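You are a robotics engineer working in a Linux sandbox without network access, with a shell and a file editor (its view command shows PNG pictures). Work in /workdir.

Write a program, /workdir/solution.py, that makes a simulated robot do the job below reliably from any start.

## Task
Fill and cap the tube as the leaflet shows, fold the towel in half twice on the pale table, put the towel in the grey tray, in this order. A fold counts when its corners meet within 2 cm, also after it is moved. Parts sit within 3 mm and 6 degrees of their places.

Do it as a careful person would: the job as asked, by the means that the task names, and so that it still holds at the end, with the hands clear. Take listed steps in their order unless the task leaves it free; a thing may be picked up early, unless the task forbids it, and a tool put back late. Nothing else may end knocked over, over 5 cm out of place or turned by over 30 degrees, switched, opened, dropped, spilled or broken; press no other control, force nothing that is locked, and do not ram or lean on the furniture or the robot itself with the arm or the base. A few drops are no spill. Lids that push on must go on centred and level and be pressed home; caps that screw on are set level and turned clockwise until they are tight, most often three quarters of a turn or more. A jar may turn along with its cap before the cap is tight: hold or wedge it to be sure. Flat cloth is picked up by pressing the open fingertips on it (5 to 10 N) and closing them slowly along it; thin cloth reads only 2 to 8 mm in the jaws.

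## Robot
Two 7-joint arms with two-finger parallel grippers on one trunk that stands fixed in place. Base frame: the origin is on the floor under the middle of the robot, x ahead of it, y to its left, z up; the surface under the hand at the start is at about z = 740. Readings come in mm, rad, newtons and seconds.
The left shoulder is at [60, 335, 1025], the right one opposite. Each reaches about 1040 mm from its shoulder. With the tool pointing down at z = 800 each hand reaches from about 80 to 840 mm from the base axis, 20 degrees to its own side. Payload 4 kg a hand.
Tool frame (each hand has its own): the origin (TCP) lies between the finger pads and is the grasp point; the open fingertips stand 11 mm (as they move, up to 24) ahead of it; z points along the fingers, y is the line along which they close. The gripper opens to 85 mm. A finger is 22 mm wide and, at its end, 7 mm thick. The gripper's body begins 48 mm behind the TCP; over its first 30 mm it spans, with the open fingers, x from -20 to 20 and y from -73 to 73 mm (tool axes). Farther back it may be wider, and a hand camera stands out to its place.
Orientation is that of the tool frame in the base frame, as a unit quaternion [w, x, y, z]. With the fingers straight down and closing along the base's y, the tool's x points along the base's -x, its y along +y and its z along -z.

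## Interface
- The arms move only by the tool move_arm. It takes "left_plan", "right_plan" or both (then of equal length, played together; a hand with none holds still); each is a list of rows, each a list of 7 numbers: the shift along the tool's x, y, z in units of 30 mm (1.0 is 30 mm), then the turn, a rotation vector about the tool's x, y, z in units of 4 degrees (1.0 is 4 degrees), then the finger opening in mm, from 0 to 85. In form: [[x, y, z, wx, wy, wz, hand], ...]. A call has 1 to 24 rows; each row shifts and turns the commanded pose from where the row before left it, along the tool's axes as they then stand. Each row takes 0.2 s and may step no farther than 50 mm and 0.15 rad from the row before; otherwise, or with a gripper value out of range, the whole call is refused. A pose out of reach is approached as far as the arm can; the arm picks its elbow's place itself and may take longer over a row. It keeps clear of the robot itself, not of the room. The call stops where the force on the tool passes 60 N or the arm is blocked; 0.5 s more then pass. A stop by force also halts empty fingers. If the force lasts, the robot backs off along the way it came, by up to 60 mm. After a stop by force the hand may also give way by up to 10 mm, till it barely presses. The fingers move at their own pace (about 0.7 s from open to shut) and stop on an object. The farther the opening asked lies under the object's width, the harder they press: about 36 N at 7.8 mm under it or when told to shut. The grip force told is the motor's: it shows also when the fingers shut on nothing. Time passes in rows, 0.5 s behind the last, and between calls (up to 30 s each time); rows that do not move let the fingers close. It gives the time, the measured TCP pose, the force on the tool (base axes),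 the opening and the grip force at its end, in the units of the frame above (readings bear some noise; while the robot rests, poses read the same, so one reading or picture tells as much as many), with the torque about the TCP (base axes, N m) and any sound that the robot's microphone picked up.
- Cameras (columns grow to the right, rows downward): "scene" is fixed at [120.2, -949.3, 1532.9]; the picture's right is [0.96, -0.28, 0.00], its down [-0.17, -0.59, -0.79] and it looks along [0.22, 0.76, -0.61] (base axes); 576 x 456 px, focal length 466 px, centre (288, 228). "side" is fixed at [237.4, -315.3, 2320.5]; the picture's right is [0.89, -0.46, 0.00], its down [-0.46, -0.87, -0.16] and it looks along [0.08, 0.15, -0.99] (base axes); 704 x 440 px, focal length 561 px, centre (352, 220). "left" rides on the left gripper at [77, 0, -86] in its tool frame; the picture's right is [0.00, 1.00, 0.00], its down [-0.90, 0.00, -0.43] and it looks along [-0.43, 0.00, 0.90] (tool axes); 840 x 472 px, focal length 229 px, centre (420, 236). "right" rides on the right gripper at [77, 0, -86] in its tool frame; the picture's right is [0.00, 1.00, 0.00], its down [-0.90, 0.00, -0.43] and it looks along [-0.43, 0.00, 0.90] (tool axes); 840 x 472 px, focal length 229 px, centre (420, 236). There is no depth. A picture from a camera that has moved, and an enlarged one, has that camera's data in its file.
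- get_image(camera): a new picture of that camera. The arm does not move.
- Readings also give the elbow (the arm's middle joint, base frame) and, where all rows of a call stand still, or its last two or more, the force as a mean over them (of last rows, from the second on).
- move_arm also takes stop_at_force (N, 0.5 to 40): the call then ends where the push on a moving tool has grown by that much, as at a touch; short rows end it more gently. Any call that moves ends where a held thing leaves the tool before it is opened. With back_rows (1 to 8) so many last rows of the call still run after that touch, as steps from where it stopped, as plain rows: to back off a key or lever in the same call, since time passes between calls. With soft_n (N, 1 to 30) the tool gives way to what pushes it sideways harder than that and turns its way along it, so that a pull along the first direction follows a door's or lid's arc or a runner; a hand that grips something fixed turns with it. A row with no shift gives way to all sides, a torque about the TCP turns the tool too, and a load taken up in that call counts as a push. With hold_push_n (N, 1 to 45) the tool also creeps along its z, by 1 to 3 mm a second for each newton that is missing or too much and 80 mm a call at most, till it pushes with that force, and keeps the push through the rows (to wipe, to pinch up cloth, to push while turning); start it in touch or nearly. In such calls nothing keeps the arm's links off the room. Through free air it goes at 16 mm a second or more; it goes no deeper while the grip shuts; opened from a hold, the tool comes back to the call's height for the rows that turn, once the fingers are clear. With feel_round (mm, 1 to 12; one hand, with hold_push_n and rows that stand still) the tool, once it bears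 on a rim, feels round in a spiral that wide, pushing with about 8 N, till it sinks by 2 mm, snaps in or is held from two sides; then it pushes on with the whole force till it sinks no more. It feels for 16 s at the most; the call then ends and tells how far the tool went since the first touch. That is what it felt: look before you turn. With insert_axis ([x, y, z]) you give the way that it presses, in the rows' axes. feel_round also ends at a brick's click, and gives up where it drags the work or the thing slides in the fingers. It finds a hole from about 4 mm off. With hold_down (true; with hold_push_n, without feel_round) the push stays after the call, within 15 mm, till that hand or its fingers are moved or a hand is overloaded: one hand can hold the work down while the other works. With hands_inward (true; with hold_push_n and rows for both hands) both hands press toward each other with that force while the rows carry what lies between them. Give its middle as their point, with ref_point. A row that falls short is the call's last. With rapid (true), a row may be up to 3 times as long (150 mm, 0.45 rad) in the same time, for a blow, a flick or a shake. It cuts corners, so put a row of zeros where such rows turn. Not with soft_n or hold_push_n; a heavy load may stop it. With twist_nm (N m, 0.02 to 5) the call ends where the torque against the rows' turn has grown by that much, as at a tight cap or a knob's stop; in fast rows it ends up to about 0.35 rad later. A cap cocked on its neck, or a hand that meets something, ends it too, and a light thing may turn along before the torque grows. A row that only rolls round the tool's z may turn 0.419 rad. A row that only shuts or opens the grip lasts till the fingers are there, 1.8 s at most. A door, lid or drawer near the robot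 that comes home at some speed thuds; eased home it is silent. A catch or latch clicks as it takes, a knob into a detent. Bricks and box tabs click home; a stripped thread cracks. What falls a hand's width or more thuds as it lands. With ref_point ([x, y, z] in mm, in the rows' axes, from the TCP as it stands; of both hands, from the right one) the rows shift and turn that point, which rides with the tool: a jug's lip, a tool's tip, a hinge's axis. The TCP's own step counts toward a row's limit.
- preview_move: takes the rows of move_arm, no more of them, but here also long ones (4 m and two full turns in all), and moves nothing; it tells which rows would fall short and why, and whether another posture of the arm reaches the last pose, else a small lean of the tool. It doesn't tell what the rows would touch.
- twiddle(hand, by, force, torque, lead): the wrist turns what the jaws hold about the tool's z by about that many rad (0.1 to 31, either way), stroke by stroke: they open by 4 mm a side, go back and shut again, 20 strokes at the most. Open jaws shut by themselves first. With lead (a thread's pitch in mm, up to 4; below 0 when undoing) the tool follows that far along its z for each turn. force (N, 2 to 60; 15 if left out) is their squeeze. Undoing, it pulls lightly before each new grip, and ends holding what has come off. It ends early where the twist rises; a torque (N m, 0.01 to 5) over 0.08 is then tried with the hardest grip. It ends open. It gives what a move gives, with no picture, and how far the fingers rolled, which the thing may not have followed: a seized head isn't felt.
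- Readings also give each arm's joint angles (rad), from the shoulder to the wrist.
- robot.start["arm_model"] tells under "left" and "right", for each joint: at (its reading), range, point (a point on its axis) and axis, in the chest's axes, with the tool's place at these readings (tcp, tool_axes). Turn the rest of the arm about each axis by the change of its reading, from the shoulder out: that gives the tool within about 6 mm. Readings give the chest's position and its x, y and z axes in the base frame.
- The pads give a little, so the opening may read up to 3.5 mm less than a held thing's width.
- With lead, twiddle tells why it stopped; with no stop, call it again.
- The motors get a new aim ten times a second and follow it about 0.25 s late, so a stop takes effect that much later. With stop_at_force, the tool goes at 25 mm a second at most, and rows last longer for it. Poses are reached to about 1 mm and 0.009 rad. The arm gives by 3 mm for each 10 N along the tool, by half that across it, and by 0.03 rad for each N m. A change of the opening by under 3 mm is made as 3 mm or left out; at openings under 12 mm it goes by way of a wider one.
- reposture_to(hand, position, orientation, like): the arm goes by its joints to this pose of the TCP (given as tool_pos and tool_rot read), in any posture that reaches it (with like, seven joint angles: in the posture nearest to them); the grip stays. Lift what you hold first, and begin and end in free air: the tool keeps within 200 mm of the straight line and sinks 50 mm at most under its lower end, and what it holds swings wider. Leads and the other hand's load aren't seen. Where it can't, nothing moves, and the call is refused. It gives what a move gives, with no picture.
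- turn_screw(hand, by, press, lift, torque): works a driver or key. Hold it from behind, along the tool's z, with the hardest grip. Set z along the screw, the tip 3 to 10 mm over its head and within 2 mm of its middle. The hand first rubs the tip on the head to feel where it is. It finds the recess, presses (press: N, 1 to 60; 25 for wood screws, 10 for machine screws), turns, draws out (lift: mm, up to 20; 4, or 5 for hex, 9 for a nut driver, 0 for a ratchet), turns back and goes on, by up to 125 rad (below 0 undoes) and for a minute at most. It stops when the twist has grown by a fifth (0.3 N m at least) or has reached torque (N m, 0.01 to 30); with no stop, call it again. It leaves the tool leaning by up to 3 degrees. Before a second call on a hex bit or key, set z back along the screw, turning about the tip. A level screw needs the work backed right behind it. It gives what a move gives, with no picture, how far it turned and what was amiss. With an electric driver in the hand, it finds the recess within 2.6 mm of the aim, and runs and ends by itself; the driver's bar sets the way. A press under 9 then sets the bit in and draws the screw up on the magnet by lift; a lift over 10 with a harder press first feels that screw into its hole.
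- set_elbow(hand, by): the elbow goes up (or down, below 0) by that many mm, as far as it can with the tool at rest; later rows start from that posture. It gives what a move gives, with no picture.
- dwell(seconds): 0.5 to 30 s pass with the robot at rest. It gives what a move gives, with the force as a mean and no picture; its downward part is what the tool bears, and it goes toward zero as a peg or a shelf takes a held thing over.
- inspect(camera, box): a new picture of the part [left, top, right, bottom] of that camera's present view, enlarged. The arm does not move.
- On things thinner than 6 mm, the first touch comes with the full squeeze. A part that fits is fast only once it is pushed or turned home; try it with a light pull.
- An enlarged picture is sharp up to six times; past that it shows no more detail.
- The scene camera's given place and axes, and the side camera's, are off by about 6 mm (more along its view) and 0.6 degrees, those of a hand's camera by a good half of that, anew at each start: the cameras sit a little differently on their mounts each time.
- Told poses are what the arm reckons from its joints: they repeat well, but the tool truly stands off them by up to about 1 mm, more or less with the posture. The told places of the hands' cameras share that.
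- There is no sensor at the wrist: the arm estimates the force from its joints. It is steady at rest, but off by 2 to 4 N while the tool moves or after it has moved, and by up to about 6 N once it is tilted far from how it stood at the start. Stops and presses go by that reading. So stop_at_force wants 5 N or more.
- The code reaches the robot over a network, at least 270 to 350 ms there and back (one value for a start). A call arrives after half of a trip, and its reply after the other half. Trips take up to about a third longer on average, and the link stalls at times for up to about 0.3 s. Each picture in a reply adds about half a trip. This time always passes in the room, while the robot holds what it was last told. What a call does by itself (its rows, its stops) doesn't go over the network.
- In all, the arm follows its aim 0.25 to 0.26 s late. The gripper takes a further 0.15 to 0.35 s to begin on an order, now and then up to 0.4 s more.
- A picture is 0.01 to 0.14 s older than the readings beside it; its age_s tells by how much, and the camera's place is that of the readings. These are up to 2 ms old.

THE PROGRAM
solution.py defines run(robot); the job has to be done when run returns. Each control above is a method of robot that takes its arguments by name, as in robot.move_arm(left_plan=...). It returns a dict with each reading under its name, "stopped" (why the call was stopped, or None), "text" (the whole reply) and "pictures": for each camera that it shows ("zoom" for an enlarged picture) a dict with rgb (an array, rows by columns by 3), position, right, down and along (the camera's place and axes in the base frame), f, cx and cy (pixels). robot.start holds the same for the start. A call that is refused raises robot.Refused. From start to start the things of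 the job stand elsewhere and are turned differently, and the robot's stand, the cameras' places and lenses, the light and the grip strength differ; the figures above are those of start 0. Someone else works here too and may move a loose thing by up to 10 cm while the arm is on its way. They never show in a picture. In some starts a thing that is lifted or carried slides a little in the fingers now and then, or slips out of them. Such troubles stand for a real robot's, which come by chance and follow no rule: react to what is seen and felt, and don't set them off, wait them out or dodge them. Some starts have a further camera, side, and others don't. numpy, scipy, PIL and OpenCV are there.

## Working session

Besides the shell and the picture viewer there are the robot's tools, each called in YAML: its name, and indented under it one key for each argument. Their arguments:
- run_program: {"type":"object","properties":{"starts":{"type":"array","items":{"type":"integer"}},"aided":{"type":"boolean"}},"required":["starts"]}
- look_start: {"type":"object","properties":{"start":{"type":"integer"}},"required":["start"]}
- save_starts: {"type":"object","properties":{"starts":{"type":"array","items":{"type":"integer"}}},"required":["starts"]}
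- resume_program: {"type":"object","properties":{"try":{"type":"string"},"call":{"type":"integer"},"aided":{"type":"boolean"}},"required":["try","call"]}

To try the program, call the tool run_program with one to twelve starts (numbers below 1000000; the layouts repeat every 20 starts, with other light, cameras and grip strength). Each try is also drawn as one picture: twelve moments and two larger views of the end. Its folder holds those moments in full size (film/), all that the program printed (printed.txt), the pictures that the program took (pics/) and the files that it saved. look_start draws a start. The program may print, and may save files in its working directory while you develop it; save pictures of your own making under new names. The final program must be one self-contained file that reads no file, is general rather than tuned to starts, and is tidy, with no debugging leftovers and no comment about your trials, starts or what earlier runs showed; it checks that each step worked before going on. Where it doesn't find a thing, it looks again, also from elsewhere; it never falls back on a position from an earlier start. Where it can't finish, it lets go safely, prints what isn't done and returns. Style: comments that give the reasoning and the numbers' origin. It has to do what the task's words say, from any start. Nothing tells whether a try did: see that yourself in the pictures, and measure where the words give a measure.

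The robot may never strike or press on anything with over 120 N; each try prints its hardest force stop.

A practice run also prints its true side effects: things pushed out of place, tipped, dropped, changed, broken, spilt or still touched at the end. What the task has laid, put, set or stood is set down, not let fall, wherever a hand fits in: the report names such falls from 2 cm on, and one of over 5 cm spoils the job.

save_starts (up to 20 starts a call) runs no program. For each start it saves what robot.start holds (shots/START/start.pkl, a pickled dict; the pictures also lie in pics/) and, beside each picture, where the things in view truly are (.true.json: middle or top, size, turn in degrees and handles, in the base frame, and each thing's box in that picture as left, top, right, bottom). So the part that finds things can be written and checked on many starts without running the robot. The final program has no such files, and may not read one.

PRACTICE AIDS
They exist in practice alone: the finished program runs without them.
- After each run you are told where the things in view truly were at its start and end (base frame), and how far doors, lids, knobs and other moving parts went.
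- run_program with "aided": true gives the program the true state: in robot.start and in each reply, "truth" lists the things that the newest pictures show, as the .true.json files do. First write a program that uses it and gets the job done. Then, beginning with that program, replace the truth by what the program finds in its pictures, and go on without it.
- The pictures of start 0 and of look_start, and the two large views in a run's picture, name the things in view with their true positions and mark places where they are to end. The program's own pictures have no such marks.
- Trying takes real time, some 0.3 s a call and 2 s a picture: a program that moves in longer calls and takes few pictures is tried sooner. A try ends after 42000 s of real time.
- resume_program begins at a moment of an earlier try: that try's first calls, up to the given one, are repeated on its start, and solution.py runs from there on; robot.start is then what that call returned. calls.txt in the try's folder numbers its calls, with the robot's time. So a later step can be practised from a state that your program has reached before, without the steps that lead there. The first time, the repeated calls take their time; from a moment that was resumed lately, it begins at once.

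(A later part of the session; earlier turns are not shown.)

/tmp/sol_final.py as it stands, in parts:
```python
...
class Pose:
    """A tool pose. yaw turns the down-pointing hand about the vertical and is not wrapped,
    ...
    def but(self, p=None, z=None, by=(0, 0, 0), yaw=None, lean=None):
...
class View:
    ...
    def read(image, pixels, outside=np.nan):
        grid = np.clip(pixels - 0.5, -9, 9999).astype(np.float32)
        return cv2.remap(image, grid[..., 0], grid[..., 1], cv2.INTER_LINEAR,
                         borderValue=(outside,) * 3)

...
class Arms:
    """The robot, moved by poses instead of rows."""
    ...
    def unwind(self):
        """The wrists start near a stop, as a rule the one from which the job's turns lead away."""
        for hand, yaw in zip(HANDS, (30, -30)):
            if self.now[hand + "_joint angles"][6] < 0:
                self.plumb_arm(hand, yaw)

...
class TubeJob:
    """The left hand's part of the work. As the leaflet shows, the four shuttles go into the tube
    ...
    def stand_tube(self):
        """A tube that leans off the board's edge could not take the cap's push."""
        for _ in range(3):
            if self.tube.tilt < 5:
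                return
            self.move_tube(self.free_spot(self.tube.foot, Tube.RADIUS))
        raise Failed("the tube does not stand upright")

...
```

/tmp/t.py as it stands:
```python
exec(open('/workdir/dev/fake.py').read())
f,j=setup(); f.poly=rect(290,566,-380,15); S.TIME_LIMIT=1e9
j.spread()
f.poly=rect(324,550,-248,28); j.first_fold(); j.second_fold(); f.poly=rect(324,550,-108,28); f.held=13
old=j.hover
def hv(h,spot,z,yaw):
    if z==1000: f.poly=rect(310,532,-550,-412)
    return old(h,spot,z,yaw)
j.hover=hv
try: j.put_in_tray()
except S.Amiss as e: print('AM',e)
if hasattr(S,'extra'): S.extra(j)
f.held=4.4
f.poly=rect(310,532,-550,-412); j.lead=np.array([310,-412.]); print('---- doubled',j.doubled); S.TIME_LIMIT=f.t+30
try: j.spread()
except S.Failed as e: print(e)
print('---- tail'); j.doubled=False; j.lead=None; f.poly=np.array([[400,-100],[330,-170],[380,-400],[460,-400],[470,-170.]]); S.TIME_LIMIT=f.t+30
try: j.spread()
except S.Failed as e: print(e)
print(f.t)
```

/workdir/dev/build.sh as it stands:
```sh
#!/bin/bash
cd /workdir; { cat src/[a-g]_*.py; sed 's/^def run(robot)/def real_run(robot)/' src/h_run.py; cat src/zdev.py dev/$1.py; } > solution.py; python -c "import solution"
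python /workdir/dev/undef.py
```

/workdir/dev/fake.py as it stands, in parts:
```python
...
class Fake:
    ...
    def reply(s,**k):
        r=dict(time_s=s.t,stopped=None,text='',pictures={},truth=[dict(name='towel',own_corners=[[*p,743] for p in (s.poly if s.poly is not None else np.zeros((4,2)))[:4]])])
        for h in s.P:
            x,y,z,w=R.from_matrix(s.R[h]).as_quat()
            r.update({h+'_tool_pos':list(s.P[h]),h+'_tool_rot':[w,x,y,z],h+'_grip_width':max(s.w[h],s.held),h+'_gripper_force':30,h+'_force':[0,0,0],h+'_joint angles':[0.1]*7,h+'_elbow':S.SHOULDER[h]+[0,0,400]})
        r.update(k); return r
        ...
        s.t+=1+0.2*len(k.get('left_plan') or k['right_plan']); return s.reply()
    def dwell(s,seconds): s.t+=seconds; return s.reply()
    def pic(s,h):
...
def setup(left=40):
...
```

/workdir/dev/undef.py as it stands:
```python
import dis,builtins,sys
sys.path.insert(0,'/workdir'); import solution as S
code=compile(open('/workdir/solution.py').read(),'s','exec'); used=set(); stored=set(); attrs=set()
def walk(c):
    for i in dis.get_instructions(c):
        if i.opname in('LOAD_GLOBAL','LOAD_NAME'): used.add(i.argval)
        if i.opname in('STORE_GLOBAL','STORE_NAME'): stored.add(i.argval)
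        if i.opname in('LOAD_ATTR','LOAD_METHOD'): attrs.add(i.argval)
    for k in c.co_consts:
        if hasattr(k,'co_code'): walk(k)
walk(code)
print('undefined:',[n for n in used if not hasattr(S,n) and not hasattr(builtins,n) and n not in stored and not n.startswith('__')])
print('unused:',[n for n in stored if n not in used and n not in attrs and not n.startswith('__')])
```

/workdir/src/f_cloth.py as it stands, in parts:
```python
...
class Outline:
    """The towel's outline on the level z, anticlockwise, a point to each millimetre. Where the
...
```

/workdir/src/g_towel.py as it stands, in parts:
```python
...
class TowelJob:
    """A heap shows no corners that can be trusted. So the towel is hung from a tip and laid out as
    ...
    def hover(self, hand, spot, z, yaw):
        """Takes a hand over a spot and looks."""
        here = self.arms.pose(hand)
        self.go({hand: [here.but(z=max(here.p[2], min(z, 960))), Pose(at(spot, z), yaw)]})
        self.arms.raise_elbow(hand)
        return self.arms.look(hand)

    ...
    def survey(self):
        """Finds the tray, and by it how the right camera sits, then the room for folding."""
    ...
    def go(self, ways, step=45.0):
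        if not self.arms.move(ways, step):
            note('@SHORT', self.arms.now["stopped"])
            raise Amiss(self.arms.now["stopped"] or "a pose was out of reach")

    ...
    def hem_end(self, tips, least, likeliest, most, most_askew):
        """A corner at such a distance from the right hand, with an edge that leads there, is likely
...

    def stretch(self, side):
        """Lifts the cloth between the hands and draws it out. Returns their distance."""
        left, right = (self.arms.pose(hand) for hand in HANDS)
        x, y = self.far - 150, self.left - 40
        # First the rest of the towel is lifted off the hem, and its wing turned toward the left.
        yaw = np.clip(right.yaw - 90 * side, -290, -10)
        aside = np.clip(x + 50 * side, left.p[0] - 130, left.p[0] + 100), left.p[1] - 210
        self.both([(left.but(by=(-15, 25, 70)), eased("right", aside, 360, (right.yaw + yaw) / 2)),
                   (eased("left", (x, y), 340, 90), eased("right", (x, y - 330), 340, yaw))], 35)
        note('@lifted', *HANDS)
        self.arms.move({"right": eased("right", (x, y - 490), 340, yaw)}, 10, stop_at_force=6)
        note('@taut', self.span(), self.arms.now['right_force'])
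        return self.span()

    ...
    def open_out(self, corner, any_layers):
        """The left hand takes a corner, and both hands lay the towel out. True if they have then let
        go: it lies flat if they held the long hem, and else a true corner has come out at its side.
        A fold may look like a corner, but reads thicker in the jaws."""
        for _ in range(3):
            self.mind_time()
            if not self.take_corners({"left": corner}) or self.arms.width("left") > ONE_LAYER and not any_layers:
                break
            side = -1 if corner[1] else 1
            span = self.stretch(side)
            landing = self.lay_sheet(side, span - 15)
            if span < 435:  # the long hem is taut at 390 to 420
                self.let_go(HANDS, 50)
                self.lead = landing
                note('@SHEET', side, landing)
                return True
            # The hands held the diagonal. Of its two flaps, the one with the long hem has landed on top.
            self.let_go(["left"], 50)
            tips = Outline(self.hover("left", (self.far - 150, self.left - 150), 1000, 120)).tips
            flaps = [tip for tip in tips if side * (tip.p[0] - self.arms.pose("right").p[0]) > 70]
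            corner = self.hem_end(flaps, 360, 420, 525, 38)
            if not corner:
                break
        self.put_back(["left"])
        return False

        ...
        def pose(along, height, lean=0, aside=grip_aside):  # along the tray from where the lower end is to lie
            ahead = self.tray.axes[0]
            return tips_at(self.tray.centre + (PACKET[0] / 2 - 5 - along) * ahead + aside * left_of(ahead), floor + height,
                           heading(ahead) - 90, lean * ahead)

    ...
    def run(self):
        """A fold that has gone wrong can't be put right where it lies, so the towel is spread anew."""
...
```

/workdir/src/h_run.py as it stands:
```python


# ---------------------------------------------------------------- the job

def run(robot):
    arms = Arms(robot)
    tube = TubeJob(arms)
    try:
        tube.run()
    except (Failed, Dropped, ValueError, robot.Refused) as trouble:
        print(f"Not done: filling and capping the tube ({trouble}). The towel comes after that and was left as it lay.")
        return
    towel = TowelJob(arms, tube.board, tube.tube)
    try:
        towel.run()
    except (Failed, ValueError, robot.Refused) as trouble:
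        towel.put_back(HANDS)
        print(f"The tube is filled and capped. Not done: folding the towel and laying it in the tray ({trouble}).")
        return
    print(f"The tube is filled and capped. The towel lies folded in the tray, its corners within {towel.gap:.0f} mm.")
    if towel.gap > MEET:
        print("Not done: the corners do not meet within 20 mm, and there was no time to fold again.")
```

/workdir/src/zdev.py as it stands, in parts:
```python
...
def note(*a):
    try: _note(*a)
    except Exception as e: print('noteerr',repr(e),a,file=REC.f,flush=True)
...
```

```bash
cd /workdir; python - <<'E'
p='dev/fake.py'; s=open(p).read()
s=s.replace("    def dwell(s,seconds)","""    def reposture_to(s,hand,position,orientation,like):
        s.P[hand]=np.array(position); s.R[hand]=R.from_quat(np.roll(orientation,-1)).as_matrix(); return s.reply()
    def dwell(s,seconds)""")
open(p,'w').write(s)
E
cat > dev/x48.py <<'E'
def job(robot):
    LIMIT[0]=380
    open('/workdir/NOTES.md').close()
    arms=Arms(robot); arms.unwind()
    arms.go("right", Pose([400, -400, 1080], -10))
    tj=TubeJob(arms); tj.survey(); tj.stand_tube()
    j=TowelJob(arms,tj.board,tj.tube)
    j.run()
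    note('@DONE',j.gap)
E
cat > /tmp/t2.py <<'E'
exec(open('/workdir/dev/fake.py').read())
for left in (40,130):
  for limit in (520,585):
    for side in (1,-1):
        print('=====',left,limit,side)
        f,j=setup(left); j.left=left; j.limit=limit; j.far=min(555,limit); j.leaflet=np.array([limit+52.,-110]),np.array([1.,0]); S.TIME_LIMIT=1e9
        x=j.far-150; y=left-50
        f.P['right']=np.array([x,y-380,1020.]); f.P['left']=np.array([x,y-70,1030.])
        c=np.array([x-side*50,y-170.]); f.poly=np.array([c,c+[side*150,0],c+[side*150,-300],c+[0,-300]])
        o=S.Outline(j.hover('left',(x,y-70),1030,150)); corner=j.hem_end(o.tips,130,220,266,28)
        old=j.lay_sheet
        def ls(s,span):
            L=old(s,span); B=L-s*256*S.AHEAD+[0,20]; f.poly=np.array([B,B+[s*235,-144],B+[0,-530]]); return L
        j.lay_sheet=ls
        j.go({"right": j.arms.pose("right").but(by=(0, -60, -45))}, 25)
        print(j.open_out(corner,False),f.t)
E
bash dev/build.sh x48; python /tmp/t.py 2>&1 | tail -8 | cut -c1-150; python /tmp/t2.py 2>&1 | grep -E "====|STRAIN|flap|taut|GAP|SHORT|True|False|Error|File" | cut -c1-110 | head -90
```

```text
undefined: ['STATES']
unused: ['real_run', 'clear', 'green', 'resumed', 'true_corners', 'GATE', 'DEV']
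#111 t195 tip <400,-100 a90 r110/109 C> 70
#114 t200 @pinched right | 400,-100,0 330,-170,0 380,-400,0 460,-400,0 | r 400,-125,-7 w4.4/30
#120 t214 tailend [ 400.7 -101.3] 288.7
#120 t214 @tail -70.0 <400,-100 a89 r111/111 C> d290 a45 e0 <400,-100 a89 r111/111 C> d290 a44 e1 | 400,-100,0 330,-170,0 380,-400,0 460,-400,0
#127 t231 tailend [ 400.7 -101.3] 288.7
#127 t231 @tail -28.0 <400,-100 a89 r111/111 C> d290 a45 e0 <400,-100 a89 r111/111 C> d290 a44 e1 | 400,-100,0 330,-170,0 380,-400,0 460,-400,0
the time ran out
230.50000000000006
===== 40 520 1
STRAIN left 16.3 [ 340. -420.  990.]
STRAIN left 16.3 [ 332. -192.  860.]
#11 t23 @taut 490.0 [0, 0, 0] | 320,-180,0 470,-180,0 470,-480,0 320,-480,0
#19 t38 @flap -180.0 <495,-131 a89 r302/297 C> d422 a2 e1 | 259,12,0 494,-132,0 259,-518,0
#27 t56 @taut 490.0 [0, 0, 0] | 259,12,0 494,-132,0 259,-518,0
#35 t72 @flap -90.0 <259,-131 a89 r261/300 C> d423 a2 e0 | 495,12,0 260,-132,0 495,-518,0
#43 t89 @taut 490.0 [0, 0, 0] | 495,12,0 260,-132,0 495,-518,0
#51 t104 @flap -180.0 <495,-131 a89 r302/297 C> d422 a2 e1 | 259,12,0 494,-132,0 259,-518,0
False 106.70000000000002
===== 40 520 -1
STRAIN left 16.3 [ 340. -420.  990.]
STRAIN left 16.3 [ 408. -192.  860.]
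#11 t22 @taut 490.0 [0, 0, 0] | 420,-180,0 270,-180,0 270,-480,0 420,-480,0
#19 t38 @flap -10.0 <259,-131 a89 r261/300 C> d423 a2 e0 | 495,12,0 260,-132,0 495,-518,0
#27 t55 @taut 490.0 [0, 0, 0] | 495,12,0 260,-132,0 495,-518,0
#35 t70 @flap -100.0 <495,-131 a89 r302/297 C> d422 a2 e1 | 259,12,0 494,-132,0 259,-518,0
#43 t89 @taut 490.0 [0, 0, 0] | 259,12,0 494,-132,0 259,-518,0
#51 t104 @flap -10.0 <259,-131 a89 r261/300 C> d423 a2 e0 | 495,12,0 260,-132,0 495,-518,0
False 106.30000000000001
===== 40 585 1
STRAIN left 18.7 [ 410. -420.  990.]
STRAIN left 18.7 [ 367. -192.  860.]
#11 t23 @taut 490.0 [0, 0, 0] | 355,-180,0 505,-180,0 505,-480,0 355,-480,0
#19 t38 @flap -180.0 <560,-131 a90 r300/262 C> d423 a2 e1 | 324,12,0 559,-132,0 324,-518,0
#27 t57 @taut 490.0 [0, 0, 0] | 324,12,0 559,-132,0 324,-518,0
#35 t72 @flap -90.0 <325,-131 a90 r242/298 C> d423 a2 e0 | 560,12,0 325,-132,0 560,-518,0
#43 t89 @taut 490.0 [0, 0, 0] | 560,12,0 325,-132,0 560,-518,0
#51 t105 @flap -180.0 <560,-131 a90 r300/262 C> d423 a2 e1 | 324,12,0 559,-132,0 324,-518,0
False 106.90000000000002
===== 40 585 -1
STRAIN left 18.7 [ 410. -420.  990.]
STRAIN left 18.7 [ 442. -192.  860.]
#11 t22 @taut 490.0 [0, 0, 0] | 455,-180,0 305,-180,0 305,-480,0 455,-480,0
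#19 t38 @flap -10.0 <325,-131 a90 r242/298 C> d423 a2 e0 | 560,12,0 325,-132,0 560,-518,0
#27 t55 @taut 490.0 [0, 0, 0] | 560,12,0 325,-132,0 560,-518,0
#35 t70 @flap -100.0 <560,-131 a90 r300/262 C> d423 a2 e1 | 324,12,0 559,-132,0 324,-518,0
#43 t89 @taut 490.0 [0, 0, 0] | 324,12,0 559,-132,0 324,-518,0
#51 t104 @flap -10.0 <325,-131 a90 r242/298 C> d423 a2 e0 | 560,12,0 325,-132,0 560,-518,0
False 106.10000000000002
===== 130 520 1
#11 t23 @taut 490.0 [0, 0, 0] | 320,-90,0 470,-90,0 470,-390,0 320,-390,0
#19 t38 @flap -180.0 <495,-41 a89 r302/297 C> d421 a2 e1 | 259,102,0 494,-42,0 259,-428,0
#27 t56 @taut 490.0 [0, 0, 0] | 259,102,0 494,-42,0 259,-428,0
#35 t72 @flap -90.0 <259,-41 a89 r261/300 C> d423 a2 e0 | 495,102,0 260,-42,0 495,-428,0
#43 t89 @taut 490.0 [0, 0, 0] | 495,102,0 260,-42,0 495,-428,0
#51 t104 @flap -180.0 <495,-41 a89 r302/297 C> d421 a2 e1 | 259,102,0 494,-42,0 259,-428,0
False 106.70000000000002
===== 130 520 -1
#11 t22 @taut 490.0 [0, 0, 0] | 420,-90,0 270,-90,0 270,-390,0 420,-390,0
#19 t38 @flap -10.0 <259,-41 a89 r261/300 C> d423 a2 e0 | 495,102,0 260,-42,0 495,-428,0
#27 t55 @taut 490.0 [0, 0, 0] | 495,102,0 260,-42,0 495,-428,0
#35 t70 @flap -100.0 <495,-41 a89 r302/297 C> d421 a2 e1 | 259,102,0 494,-42,0 259,-428,0
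#43 t89 @taut 490.0 [0, 0, 0] | 259,102,0 494,-42,0 259,-428,0
#51 t104 @flap -10.0 <259,-41 a89 r261/300 C> d423 a2 e0 | 495,102,0 260,-42,0 495,-428,0
False 106.30000000000001
===== 130 585 1
STRAIN left 3.7 [ 410. -240.  990.]
STRAIN left 3.7 [ 367. -103.  860.]
#11 t22 @taut 490.0 [0, 0, 0] | 355,-90,0 505,-90,0 505,-390,0 355,-390,0
#19 t38 @flap -180.0 <560,-41 a90 r300/262 C> d423 a2 e1 | 324,102,0 559,-42,0 324,-428,0
#27 t56 @taut 490.0 [0, 0, 0] | 324,102,0 559,-42,0 324,-428,0
#35 t71 @flap -90.0 <325,-41 a90 r242/298 C> d423 a2 e0 | 560,102,0 325,-42,0 560,-428,0
#43 t89 @taut 490.0 [0, 0, 0] | 560,102,0 325,-42,0 560,-428,0
#51 t104 @flap -180.0 <560,-41 a90 r300/262 C> d423 a2 e1 | 324,102,0 559,-42,0 324,-428,0
False 106.50000000000001
===== 130 585 -1
STRAIN left 3.7 [ 410. -240.  990.]
STRAIN left 3.7 [ 442. -103.  860.]
#11 t22 @taut 490.0 [0, 0, 0] | 455,-90,0 305,-90,0 305,-390,0 455,-390,0
#19 t38 @flap -10.0 <325,-41 a90 r242/298 C> d423 a2 e0 | 560,102,0 325,-42,0 560,-428,0
#27 t55 @taut 490.0 [0, 0, 0] | 560,102,0 325,-42,0 560,-428,0
#35 t70 @flap -100.0 <560,-41 a90 r300/262 C> d423 a2 e1 | 324,102,0 559,-42,0 324,-428,0
#43 t89 @taut 490.0 [0, 0, 0] | 324,102,0 559,-42,0 324,-428,0
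#51 t104 @flap -10.0 <325,-41 a90 r242/298 C> d423 a2 e0 | 560,102,0 325,-42,0 560,-428,0
False 106.10000000000002
```

```bash
cd /workdir; python - <<'E'
p='src/g_towel.py'; s=open(p).read()
s=s.replace("    def stretch(self, side):","    def stretch(self, side, tail_yaw):")
s=s.replace("yaw = np.clip(right.yaw - 90 * side, -290, -10)","yaw = np.clip(tail_yaw - 90 * side, -290, -10)")
s=s.replace('''        A fold may look like a corner, but reads thicker in the jaws."""
        for _ in range(3):''','''        A fold may look like a corner, but reads thicker in the jaws."""
        yaw = self.arms.pose("right").yaw
        for _ in range(3):''')
s=s.replace("span = self.stretch(side)","span = self.stretch(side, yaw)")
open(p,'w').write(s)
E
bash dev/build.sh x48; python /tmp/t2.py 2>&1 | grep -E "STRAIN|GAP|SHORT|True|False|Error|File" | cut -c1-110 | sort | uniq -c
```

```text
undefined: ['STATES']
unused: ['green', 'GATE', 'resumed', 'DEV', 'real_run', 'true_corners', 'clear']
      2 False 108.10000000000002
      1 False 108.30000000000001
      2 False 108.50000000000001
      1 False 108.70000000000002
      1 False 108.90000000000002
      1 False 109.10000000000001
      1 STRAIN left 16.3 [ 332. -192.  860.]
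      2 STRAIN left 16.3 [ 340. -420.  990.]
      1 STRAIN left 16.3 [ 408. -192.  860.]
      1 STRAIN left 18.7 [ 367. -192.  860.]
      2 STRAIN left 18.7 [ 410. -420.  990.]
      1 STRAIN left 18.7 [ 442. -192.  860.]
      1 STRAIN left 3.7 [ 367. -103.  860.]
      2 STRAIN left 3.7 [ 410. -240.  990.]
      1 STRAIN left 3.7 [ 442. -103.  860.]
```

run_program:
  starts: [142,145,147,149,150,151,152,153,154,155,156,158]
  aided: true

```text
start 142: the program ran to its end; ended at 381 s after 164 calls; force stops 0; side effects: court towel is still touched; picture: runs/048_start142/film.png
truly, at the start (base frame, mm): clear tube middle [494.0, 158.0, 837.0], turned -95.0 degrees; practice shuttle middle [299.0, 277.0, 790.0], turned 85.0 degrees; practice shuttle middle [392.0, 298.0, 790.0], turned 143.0 degrees; practice shuttle middle [498.0, 260.0, 790.0], turned 85.0 degrees; practice shuttle middle [390.0, 167.0, 790.0], turned 85.0 degrees; pull cap middle [293.0, 115.0, 759.0], turned -92.0 degrees; towel middle [391.0, -144.0, 762.0], its own corners [[302.0, -143.0, 743.0], [372.0, -91.0, 744.0], [358.0, -55.0, 769.0], [507.0, -269.0, 758.0]], 26% lying open; pale table top [615.0, -125.0, 740.0], turned -90.0 degrees; grey tray top [400.0, -482.0, 744.0], turned 91.0 degrees; shuttle board middle [394.0, 217.0, 746.0], turned -95.0 degrees; tube leaflet middle [751.0, -83.0, 873.0], turned -108.0 degrees; grey tray middle [400.0, -482.0, 755.0], turned -89.0 degrees
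truly, at the end (base frame, mm): clear tube middle [494.0, 158.0, 837.0], turned -95.0 degrees; practice shuttle middle [299.0, 277.0, 790.0], turned 85.0 degrees; practice shuttle middle [392.0, 298.0, 790.0], turned 143.0 degrees; practice shuttle middle [498.0, 260.0, 790.0], turned 85.0 degrees; practice shuttle middle [390.0, 167.0, 790.0], turned 85.0 degrees; pull cap middle [293.0, 115.0, 759.0], turned -92.0 degrees; towel middle [384.0, -360.0, 796.0], its own corners [[413.0, -179.0, 747.0], [451.0, -205.0, 744.0], [395.0, -437.0, 908.0], [288.0, -447.0, 747.0]], 31% lying open; pale table top [615.0, -125.0, 740.0], turned -90.0 degrees; grey tray top [400.0, -482.0, 744.0], turned 91.0 degrees; grey tray middle [400.0, -482.0, 755.0], turned -89.0 degrees; red t-shirt middle [667.0, -694.0, 772.0], its own corners (two of the hem, then the upper outer ends) [[746.0, -690.0, 741.0], [674.0, -698.0, 741.0], [618.0, -596.0, 741.0], [722.0, -771.0, 741.0]], the middle of its top edge [583.0, -672.0, 745.0], 21% lying open; shuttle board middle [394.0, 217.0, 746.0], turned -95.0 degrees
Folded once, the corners 17 mm apart.
Folding the towel anew: the corners lie 26 mm apart.
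EXC SystemError('time limit')

start 145: the program ran to its end; ended at 382 s after 166 calls; force stops 0; side effects: none; picture: runs/048_start145/film.png
truly, at the start (base frame, mm): clear tube middle [523.0, 196.0, 837.0], turned -106.0 degrees; practice shuttle middle [350.0, 375.0, 790.0], turned -2.0 degrees; practice shuttle middle [462.0, 328.0, 790.0], turned -123.0 degrees; practice shuttle middle [556.0, 314.0, 790.0], turned 68.0 degrees; practice shuttle middle [423.0, 225.0, 790.0], turned 74.0 degrees; pull cap middle [323.0, 253.0, 761.0], turned 74.0 degrees; towel middle [419.0, -36.0, 762.0], its own corners [[333.0, -16.0, 743.0], [412.0, 19.0, 744.0], [398.0, 51.0, 772.0], [492.0, -188.0, 754.0]], 26% lying open; pale table top [665.0, -75.0, 740.0], turned -90.0 degrees; grey tray top [440.0, -438.0, 744.0], turned 97.0 degrees; shuttle board middle [437.0, 273.0, 746.0], turned -106.0 degrees
truly, at the end (base frame, mm): clear tube middle [523.0, 196.0, 837.0], turned -106.0 degrees; practice shuttle middle [350.0, 375.0, 790.0], turned -2.0 degrees; practice shuttle middle [462.0, 328.0, 790.0], turned -123.0 degrees; practice shuttle middle [556.0, 314.0, 790.0], turned 68.0 degrees; practice shuttle middle [423.0, 225.0, 790.0], turned 74.0 degrees; pull cap middle [323.0, 253.0, 761.0], turned 74.0 degrees; towel middle [425.0, -19.0, 752.0], its own corners [[315.0, 46.0, 755.0], [313.0, 41.0, 747.0], [312.0, 33.0, 743.0], [315.0, 31.0, 768.0]], 27% lying open; pale table top [665.0, -75.0, 740.0], turned -90.0 degrees; grey tray top [440.0, -438.0, 744.0], turned 97.0 degrees; shuttle board middle [437.0, 273.0, 746.0], turned -106.0 degrees
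Folded once, the corners 13 mm apart.
EXC SystemError('time limit')

start 147: the program ran to its end; ended at 384 s after 150 calls; force stops 0; side effects: court towel is still touched; picture: runs/048_start147/film.png
truly, at the start (base frame, mm): clear tube middle [546.0, 216.0, 837.0], turned -94.0 degrees; practice shuttle middle [338.0, 304.0, 790.0], turned 64.0 degrees; practice shuttle middle [450.0, 326.0, 790.0], turned 86.0 degrees; practice shuttle middle [567.0, 379.0, 787.0], turned -90.0 degrees; practice shuttle middle [443.0, 224.0, 790.0], turned 86.0 degrees; pull cap middle [340.0, 172.0, 760.0], turned 28.0 degrees; towel middle [477.0, -116.0, 760.0], its own corners [[382.0, -133.0, 743.0], [436.0, -62.0, 743.0], [434.0, -35.0, 759.0], [619.0, -211.0, 752.0]], 27% lying open; pale table top [665.0, -75.0, 740.0], turned -90.0 degrees; grey tray top [473.0, -445.0, 744.0], turned 91.0 degrees; shuttle board middle [446.0, 274.0, 746.0], turned -94.0 degrees
truly, at the end (base frame, mm): clear tube middle [546.0, 216.0, 837.0], turned -94.0 degrees; practice shuttle middle [338.0, 304.0, 790.0], turned 64.0 degrees; practice shuttle middle [450.0, 326.0, 790.0], turned 86.0 degrees; practice shuttle middle [567.0, 379.0, 787.0], turned -90.0 degrees; practice shuttle middle [443.0, 224.0, 790.0], turned 86.0 degrees; pull cap middle [340.0, 172.0, 760.0], turned 28.0 degrees; towel middle [415.0, -296.0, 812.0], its own corners [[386.0, -274.0, 784.0], [404.0, -311.0, 998.0], [506.0, -154.0, 743.0], [381.0, -163.0, 743.0]], 27% lying open; pale table top [665.0, -75.0, 740.0], turned -90.0 degrees; grey tray top [473.0, -445.0, 744.0], turned 91.0 degrees; grey tray middle [473.0, -445.0, 755.0], turned -89.0 degrees; shuttle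 board middle [446.0, 274.0, 746.0], turned -94.0 degrees
EXC SystemError('time limit')

start 149: the program ran to its end; ended at 382 s after 161 calls; force stops 0; side effects: none; picture: runs/048_start149/film.png
truly, at the start (base frame, mm): clear tube middle [529.0, 202.0, 837.0], turned -103.0 degrees; practice shuttle middle [352.0, 346.0, 790.0], turned 77.0 degrees; practice shuttle middle [450.0, 325.0, 790.0], turned 77.0 degrees; practice shuttle middle [547.0, 334.0, 790.0], turned -145.0 degrees; practice shuttle middle [428.0, 180.0, 790.0], turned 64.0 degrees; pull cap middle [326.0, 248.0, 761.0], turned 77.0 degrees; towel middle [472.0, -61.0, 761.0], its own corners [[376.0, -45.0, 743.0], [455.0, -1.0, 743.0], [454.0, 26.0, 757.0], [566.0, -194.0, 747.0]], 27% lying open; pale table top [665.0, -75.0, 740.0], turned -90.0 degrees; grey tray top [475.0, -448.0, 744.0], turned 90.0 degrees; shuttle board middle [439.0, 274.0, 746.0], turned -103.0 degrees; tube leaflet middle [763.0, -56.0, 873.0], turned -99.0 degrees
truly, at the end (base frame, mm): clear tube middle [529.0, 202.0, 837.0], turned -103.0 degrees; practice shuttle middle [352.0, 346.0, 790.0], turned 77.0 degrees; practice shuttle middle [450.0, 325.0, 790.0], turned 77.0 degrees; practice shuttle middle [547.0, 334.0, 790.0], turned -145.0 degrees; practice shuttle middle [428.0, 180.0, 790.0], turned 64.0 degrees; pull cap middle [326.0, 248.0, 761.0], turned 77.0 degrees; towel middle [402.0, -172.0, 747.0], its own corners [[290.0, 51.0, 743.0], [563.0, 33.0, 743.0], [484.0, -376.0, 793.0], [277.0, -285.0, 752.0]], 86% lying open; pale table top [665.0, -75.0, 740.0], turned -90.0 degrees; grey tray top [475.0, -448.0, 744.0], turned 90.0 degrees; grey tray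 middle [475.0, -448.0, 755.0], turned -90.0 degrees; shuttle board middle [439.0, 274.0, 746.0], turned -103.0 degrees
Folded once, the corners 16 mm apart.
Folding the towel anew: the corners lie 23 mm apart.
EXC SystemError('time limit')

start 150: the program ran to its end; ended at 336 s after 150 calls; force stops 0; side effects: none; picture: runs/048_start150/film.png
truly, at the start (base frame, mm): clear tube middle [473.0, 146.0, 837.0], turned -113.0 degrees; practice shuttle middle [278.0, 357.0, 787.0], turned 65.0 degrees; practice shuttle middle [372.0, 329.0, 790.0], turned 47.0 degrees; practice shuttle middle [474.0, 265.0, 790.0], turned 39.0 degrees; practice shuttle middle [373.0, 187.0, 790.0], turned 88.0 degrees; pull cap middle [266.0, 150.0, 761.0], turned -140.0 degrees; towel middle [412.0, -82.0, 761.0], its own corners [[319.0, -77.0, 743.0], [394.0, -23.0, 743.0], [404.0, 4.0, 743.0], [520.0, -211.0, 748.0]], 27% lying open; pale table top [615.0, -125.0, 740.0], turned -90.0 degrees; grey tray top [387.0, -510.0, 744.0], turned 80.0 degrees; shuttle board middle [375.0, 237.0, 746.0], turned -92.0 degrees; tube leaflet middle [773.0, -41.0, 873.0], turned -76.0 degrees
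truly, at the end (base frame, mm): clear tube middle [473.0, 146.0, 837.0], turned -113.0 degrees; practice shuttle middle [278.0, 357.0, 787.0], turned 65.0 degrees; practice shuttle middle [372.0, 329.0, 790.0], turned 47.0 degrees; practice shuttle middle [474.0, 265.0, 790.0], turned 39.0 degrees; practice shuttle middle [373.0, 187.0, 790.0], turned 88.0 degrees; pull cap middle [266.0, 150.0, 761.0], turned -140.0 degrees; towel middle [391.0, -509.0, 755.0], its own corners [[299.0, -427.0, 759.0], [291.0, -428.0, 752.0], [291.0, -435.0, 747.0], [295.0, -441.0, 767.0]], 27% lying open; pale table top [615.0, -125.0, 740.0], turned -90.0 degrees; grey tray top [387.0, -510.0, 744.0], turned 80.0 degrees; grey tray middle [387.0, -510.0, 755.0], turned -100.0 degrees; shuttle board middle [375.0, 237.0, 746.0], turned -92.0 degrees; red t-shirt middle [667.0, -694.0, 772.0], its own corners (two of the hem, then the upper outer ends) [[746.0, -689.0, 741.0], [674.0, -698.0, 741.0], [618.0, -596.0, 741.0], [722.0, -771.0, 741.0]], the middle of its top edge [584.0, -672.0, 745.0], 21% lying open
Folded once, the corners 13 mm apart.
Folded twice, the corners 13 mm apart.

start 151: the program ran to its end; ended at 384 s after 169 calls; force stops 0; side effects: none; picture: runs/048_start151/film.png
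truly, at the start (base frame, mm): clear tube middle [514.0, 174.0, 837.0], turned -79.0 degrees; practice shuttle middle [273.0, 261.0, 790.0], turned 64.0 degrees; practice shuttle middle [371.0, 309.0, 788.0], turned 31.0 degrees; practice shuttle middle [485.0, 302.0, 790.0], turned 1.0 degrees; practice shuttle middle [429.0, 130.0, 790.0], turned -94.0 degrees; pull cap middle [313.0, 125.0, 761.0], turned 101.0 degrees; towel middle [435.0, -179.0, 761.0], its own corners [[340.0, -178.0, 743.0], [409.0, -121.0, 744.0], [402.0, -96.0, 759.0], [559.0, -293.0, 748.0]], 27% lying open; pale table top [615.0, -125.0, 740.0], turned -90.0 degrees; grey tray top [398.0, -515.0, 744.0], turned 88.0 degrees; shuttle board middle [403.0, 203.0, 746.0], turned -79.0 degrees; tube leaflet middle [698.0, -208.0, 873.0], turned -90.0 degrees
truly, at the end (base frame, mm): clear tube middle [514.0, 174.0, 837.0], turned -79.0 degrees; practice shuttle middle [273.0, 261.0, 790.0], turned 64.0 degrees; practice shuttle middle [371.0, 309.0, 788.0], turned 31.0 degrees; practice shuttle middle [485.0, 302.0, 790.0], turned 1.0 degrees; practice shuttle middle [429.0, 130.0, 790.0], turned -94.0 degrees; pull cap middle [313.0, 125.0, 761.0], turned 101.0 degrees; towel middle [397.0, -514.0, 755.0], its own corners [[291.0, -446.0, 761.0], [284.0, -448.0, 752.0], [288.0, -452.0, 747.0], [292.0, -459.0, 768.0]], 27% lying open; pale table top [615.0, -125.0, 740.0], turned -90.0 degrees; grey tray top [398.0, -515.0, 744.0], turned 88.0 degrees; grey tray middle [398.0, -515.0, 755.0], turned -92.0 degrees; shuttle board middle [403.0, 203.0, 746.0], turned -79.0 degrees; red t-shirt middle [667.0, -694.0, 772.0], its own corners (two of the hem, then the upper outer ends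) [[746.0, -690.0, 741.0], [674.0, -698.0, 741.0], [618.0, -596.0, 741.0], [722.0, -771.0, 741.0]], the middle of its top edge [583.0, -672.0, 745.0], 21% lying open
Folded once, the corners 13 mm apart.
Folded twice, the corners 13 mm apart.
EXC SystemError('time limit')

start 152: the program ran to its end; ended at 339 s after 151 calls; force stops 0; side effects: none; picture: runs/048_start152/film.png
truly, at the start (base frame, mm): clear tube middle [497.0, 153.0, 837.0], turned -76.0 degrees; practice shuttle middle [300.0, 273.0, 790.0], turned 90.0 degrees; practice shuttle middle [400.0, 274.0, 790.0], turned 90.0 degrees; practice shuttle middle [488.0, 336.0, 787.0], turned -53.0 degrees; practice shuttle middle [401.0, 172.0, 790.0], turned 90.0 degrees; pull cap middle [304.0, 153.0, 761.0], turned 102.0 degrees; towel middle [332.0, -116.0, 761.0], its own corners [[241.0, -95.0, 743.0], [325.0, -60.0, 744.0], [322.0, -26.0, 777.0], [414.0, -272.0, 755.0]], 27% lying open; pale table top [615.0, -125.0, 740.0], turned -90.0 degrees; grey tray top [390.0, -526.0, 744.0], turned 88.0 degrees; shuttle board middle [400.0, 222.0, 746.0], turned -90.0 degrees; tube leaflet middle [731.0, -89.0, 873.0], turned -98.0 degrees
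truly, at the end (base frame, mm): clear tube middle [497.0, 153.0, 837.0], turned -76.0 degrees; practice shuttle middle [300.0, 273.0, 790.0], turned 90.0 degrees; practice shuttle middle [400.0, 274.0, 790.0], turned 90.0 degrees; practice shuttle middle [488.0, 336.0, 787.0], turned -53.0 degrees; practice shuttle middle [401.0, 172.0, 790.0], turned 90.0 degrees; pull cap middle [304.0, 153.0, 761.0], turned 102.0 degrees; towel middle [385.0, -529.0, 756.0], its own corners [[283.0, -455.0, 752.0], [281.0, -458.0, 757.0], [282.0, -468.0, 764.0], [278.0, -463.0, 747.0]], 27% lying open; pale table top [615.0, -125.0, 740.0], turned -90.0 degrees; grey tray top [390.0, -526.0, 744.0], turned 88.0 degrees; grey tray middle [390.0, -526.0, 755.0], turned -92.0 degrees; shuttle board middle [400.0, 222.0, 746.0], turned -90.0 degrees; red t-shirt middle [667.0, -694.0, 772.0], its own corners (two of the hem, then the upper outer ends) [[746.0, -690.0, 741.0], [674.0, -698.0, 741.0], [618.0, -596.0, 741.0], [722.0, -771.0, 741.0]], the middle of its top edge [583.0, -672.0, 745.0], 21% lying open
Folded once, the corners 16 mm apart.
Folded twice, the corners 17 mm apart.

start 153: the program ran to its end; ended at 381 s after 149 calls; force stops 0; side effects: none; picture: runs/048_start153/film.png
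truly, at the start (base frame, mm): clear tube middle [543.0, 262.0, 837.0], turned -83.0 degrees; practice shuttle middle [328.0, 338.0, 790.0], turned 97.0 degrees; practice shuttle middle [435.0, 385.0, 790.0], turned -38.0 degrees; practice shuttle middle [527.0, 363.0, 790.0], turned 97.0 degrees; practice shuttle middle [440.0, 249.0, 790.0], turned 97.0 degrees; pull cap middle [337.0, 237.0, 761.0], turned 97.0 degrees; towel middle [461.0, -49.0, 761.0], its own corners [[365.0, -53.0, 743.0], [430.0, 7.0, 743.0], [431.0, 33.0, 746.0], [588.0, -160.0, 752.0]], 27% lying open; pale table top [665.0, -75.0, 740.0], turned -90.0 degrees; grey tray top [424.0, -471.0, 744.0], turned 86.0 degrees; shuttle board middle [434.0, 299.0, 746.0], turned -83.0 degrees
truly, at the end (base frame, mm): clear tube middle [543.0, 262.0, 837.0], turned -83.0 degrees; practice shuttle middle [328.0, 338.0, 790.0], turned 97.0 degrees; practice shuttle middle [435.0, 385.0, 790.0], turned -38.0 degrees; practice shuttle middle [527.0, 363.0, 790.0], turned 97.0 degrees; practice shuttle middle [440.0, 249.0, 790.0], turned 97.0 degrees; pull cap middle [337.0, 237.0, 761.0], turned 97.0 degrees; towel middle [433.0, -13.0, 746.0], its own corners [[319.0, 122.0, 756.0], [332.0, -149.0, 756.0], [332.0, -162.0, 743.0], [315.0, 114.0, 743.0]], 52% lying open; pale table top [665.0, -75.0, 740.0], turned -90.0 degrees; grey tray top [424.0, -471.0, 744.0], turned 86.0 degrees; shuttle board middle [434.0, 299.0, 746.0], turned -83.0 degrees; grey tray middle [424.0, -471.0, 755.0], turned -94.0 degrees
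EXC SystemError('time limit')

start 154: the program ran to its end; ended at 384 s after 154 calls; force stops 0; side effects: court towel is still touched; picture: runs/048_start154/film.png
truly, at the start (base frame, mm): clear tube middle [449.0, 117.0, 835.0], turned 77.0 degrees; practice shuttle middle [269.0, 289.0, 790.0], turned 89.0 degrees; practice shuttle middle [356.0, 329.0, 790.0], turned 60.0 degrees; practice shuttle middle [465.0, 318.0, 790.0], turned -156.0 degrees; practice shuttle middle [359.0, 235.0, 790.0], turned -160.0 degrees; pull cap middle [264.0, 187.0, 761.0], turned 89.0 degrees; towel middle [480.0, -132.0, 762.0], its own corners [[391.0, -133.0, 743.0], [465.0, -79.0, 743.0], [443.0, -48.0, 774.0], [597.0, -256.0, 751.0]], 25% lying open; pale table top [615.0, -125.0, 740.0], turned -90.0 degrees; grey tray top [387.0, -486.0, 744.0], turned 90.0 degrees; shuttle board middle [368.0, 235.0, 746.0], turned -91.0 degrees; tube leaflet middle [684.0, -75.0, 873.0], turned -79.0 degrees
truly, at the end (base frame, mm): clear tube middle [450.0, 184.0, 837.0], turned 76.0 degrees; practice shuttle middle [269.0, 289.0, 790.0], turned 89.0 degrees; practice shuttle middle [356.0, 329.0, 790.0], turned 60.0 degrees; practice shuttle middle [465.0, 318.0, 790.0], turned -156.0 degrees; practice shuttle middle [359.0, 235.0, 790.0], turned -160.0 degrees; pull cap middle [264.0, 187.0, 761.0], turned 89.0 degrees; towel middle [363.0, -365.0, 833.0], its own corners [[330.0, -224.0, 752.0], [497.0, -329.0, 743.0], [362.0, -346.0, 1022.0], [361.0, -356.0, 825.0]], 28% lying open; pale table top [615.0, -125.0, 740.0], turned -90.0 degrees; grey tray top [387.0, -486.0, 744.0], turned 90.0 degrees; grey tray middle [387.0, -486.0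, 755.0], turned -90.0 degrees; shuttle board middle [368.0, 235.0, 746.0], turned -91.0 degrees
EXC SystemError('time limit')

start 155: the program ran to its end; ended at 342 s after 157 calls; force stops 0; side effects: none; picture: runs/048_start155/film.png
truly, at the start (base frame, mm): clear tube middle [523.0, 136.0, 837.0], turned -134.0 degrees; practice shuttle middle [301.0, 292.0, 790.0], turned -48.0 degrees; practice shuttle middle [426.0, 293.0, 790.0], turned 4.0 degrees; practice shuttle middle [519.0, 253.0, 790.0], turned 90.0 degrees; practice shuttle middle [420.0, 150.0, 790.0], turned 90.0 degrees; pull cap middle [316.0, 149.0, 761.0], turned 90.0 degrees; towel middle [431.0, -96.0, 762.0], its own corners [[343.0, -96.0, 743.0], [416.0, -44.0, 743.0], [402.0, -17.0, 779.0], [520.0, -237.0, 747.0]], 26% lying open; pale table top [615.0, -125.0, 740.0], turned -90.0 degrees; grey tray top [411.0, -484.0, 744.0], turned 83.0 degrees; shuttle board middle [420.0, 200.0, 746.0], turned -90.0 degrees
truly, at the end (base frame, mm): clear tube middle [523.0, 136.0, 837.0], turned -134.0 degrees; practice shuttle middle [301.0, 292.0, 790.0], turned -48.0 degrees; practice shuttle middle [426.0, 293.0, 790.0], turned 4.0 degrees; practice shuttle middle [519.0, 253.0, 790.0], turned 90.0 degrees; practice shuttle middle [420.0, 150.0, 790.0], turned 90.0 degrees; pull cap middle [316.0, 149.0, 761.0], turned 90.0 degrees; towel middle [411.0, -487.0, 756.0], its own corners [[309.0, -408.0, 751.0], [314.0, -406.0, 756.0], [310.0, -418.0, 764.0], [308.0, -420.0, 747.0]], 27% lying open; pale table top [615.0, -125.0, 740.0], turned -90.0 degrees; grey tray top [411.0, -484.0, 744.0], turned 83.0 degrees; grey tray middle [411.0, -484.0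, 755.0], turned -97.0 degrees; shuttle board middle [420.0, 200.0, 746.0], turned -90.0 degrees; red t-shirt middle [667.0, -694.0, 772.0], its own corners (two of the hem, then the upper outer ends) [[746.0, -689.0, 741.0], [674.0, -698.0, 741.0], [618.0, -596.0, 741.0], [722.0, -771.0, 741.0]], the middle of its top edge [584.0, -672.0, 745.0], 21% lying open
Folded once, the corners 18 mm apart.
Folded twice, the corners 14 mm apart.

start 156: the program ran to its end; ended at 384 s after 158 calls; force stops 0; side effects: none; picture: runs/048_start156/film.png
truly, at the start (base frame, mm): clear tube middle [504.0, 127.0, 837.0], turned -93.0 degrees; practice shuttle middle [306.0, 275.0, 790.0], turned 110.0 degrees; practice shuttle middle [427.0, 295.0, 787.0], turned -74.0 degrees; practice shuttle middle [522.0, 268.0, 790.0], turned 29.0 degrees; practice shuttle middle [419.0, 128.0, 790.0], turned -179.0 degrees; pull cap middle [292.0, 149.0, 761.0], turned -106.0 degrees; towel middle [424.0, -147.0, 761.0], its own corners [[330.0, -134.0, 743.0], [404.0, -87.0, 743.0], [406.0, -62.0, 760.0], [520.0, -284.0, 745.0]], 27% lying open; pale table top [615.0, -125.0, 740.0], turned -90.0 degrees; grey tray top [381.0, -509.0, 744.0], turned 94.0 degrees; shuttle board middle [403.0, 182.0, 746.0], turned -93.0 degrees
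truly, at the end (base frame, mm): clear tube middle [504.0, 127.0, 837.0], turned -93.0 degrees; practice shuttle middle [306.0, 275.0, 790.0], turned 110.0 degrees; practice shuttle middle [427.0, 295.0, 787.0], turned -74.0 degrees; practice shuttle middle [522.0, 268.0, 790.0], turned 29.0 degrees; practice shuttle middle [419.0, 128.0, 790.0], turned -179.0 degrees; pull cap middle [292.0, 149.0, 761.0], turned -106.0 degrees; towel middle [420.0, -240.0, 755.0], its own corners [[417.0, -393.0, 743.0], [367.0, -402.0, 743.0], [378.0, -101.0, 743.0], [401.0, 9.0, 743.0]], 39% lying open; pale table top [615.0, -125.0, 740.0], turned -90.0 degrees; grey tray top [381.0, -509.0, 744.0], turned 94.0 degrees; shuttle board middle [403.0, 182.0, 746.0], turned -93.0 degrees; tube leaflet middle [763.0, -55.0, 873.0], turned -85.0 degrees
Spreading the towel anew: a pose was out of reach.
EXC SystemError('time limit')

start 158: the program ran to its end; ended at 383 s after 164 calls; force stops 0; side effects: court towel is still touched; picture: runs/048_start158/film.png
truly, at the start (base frame, mm): clear tube middle [522.0, 161.0, 837.0], turned -90.0 degrees; practice shuttle middle [318.0, 263.0, 790.0], turned 90.0 degrees; practice shuttle middle [419.0, 300.0, 790.0], turned 54.0 degrees; practice shuttle middle [531.0, 282.0, 790.0], turned -88.0 degrees; practice shuttle middle [428.0, 141.0, 790.0], turned -61.0 degrees; pull cap middle [314.0, 161.0, 761.0], turned 90.0 degrees; towel middle [389.0, -69.0, 762.0], its own corners [[306.0, -56.0, 743.0], [373.0, -11.0, 743.0], [371.0, 20.0, 767.0], [490.0, -209.0, 751.0]], 26% lying open; pale table top [615.0, -125.0, 740.0], turned -90.0 degrees; grey tray top [401.0, -498.0, 744.0], turned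 88.0 degrees; shuttle board middle [418.0, 211.0, 746.0], turned -90.0 degrees; tube leaflet middle [725.0, -63.0, 873.0], turned -80.0 degrees
truly, at the end (base frame, mm): clear tube middle [522.0, 161.0, 837.0], turned -90.0 degrees; practice shuttle middle [318.0, 263.0, 790.0], turned 90.0 degrees; practice shuttle middle [419.0, 300.0, 790.0], turned 54.0 degrees; practice shuttle middle [531.0, 282.0, 790.0], turned -88.0 degrees; practice shuttle middle [428.0, 141.0, 790.0], turned -61.0 degrees; pull cap middle [314.0, 161.0, 761.0], turned 90.0 degrees; towel middle [404.0, -369.0, 797.0], its own corners [[484.0, -515.0, 747.0], [419.0, -439.0, 912.0], [389.0, -164.0, 750.0], [385.0, -166.0, 744.0]], 33% lying open; pale table top [615.0, -125.0, 740.0], turned -90.0 degrees; grey tray top [401.0, -498.0, 744.0], turned 88.0 degrees; grey tray middle [401.0, -498.0, 755.0], turned -92.0 degrees; tube leaflet middle [725.0, -63.0, 873.0], turned -80.0 degrees; red t-shirt middle [667.0, -694.0, 772.0], its own corners (two of the hem, then the upper outer ends) [[746.0, -689.0, 741.0], [674.0, -698.0, 741.0], [618.0, -596.0, 741.0], [722.0, -771.0, 741.0]], the middle of its top edge [584.0, -672.0, 745.0], 21% lying open; shuttle board middle [418.0, 211.0, 746.0], turned -90.0 degrees
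Folding the towel anew: the corners lie 22 mm apart.
EXC SystemError('time limit')
```

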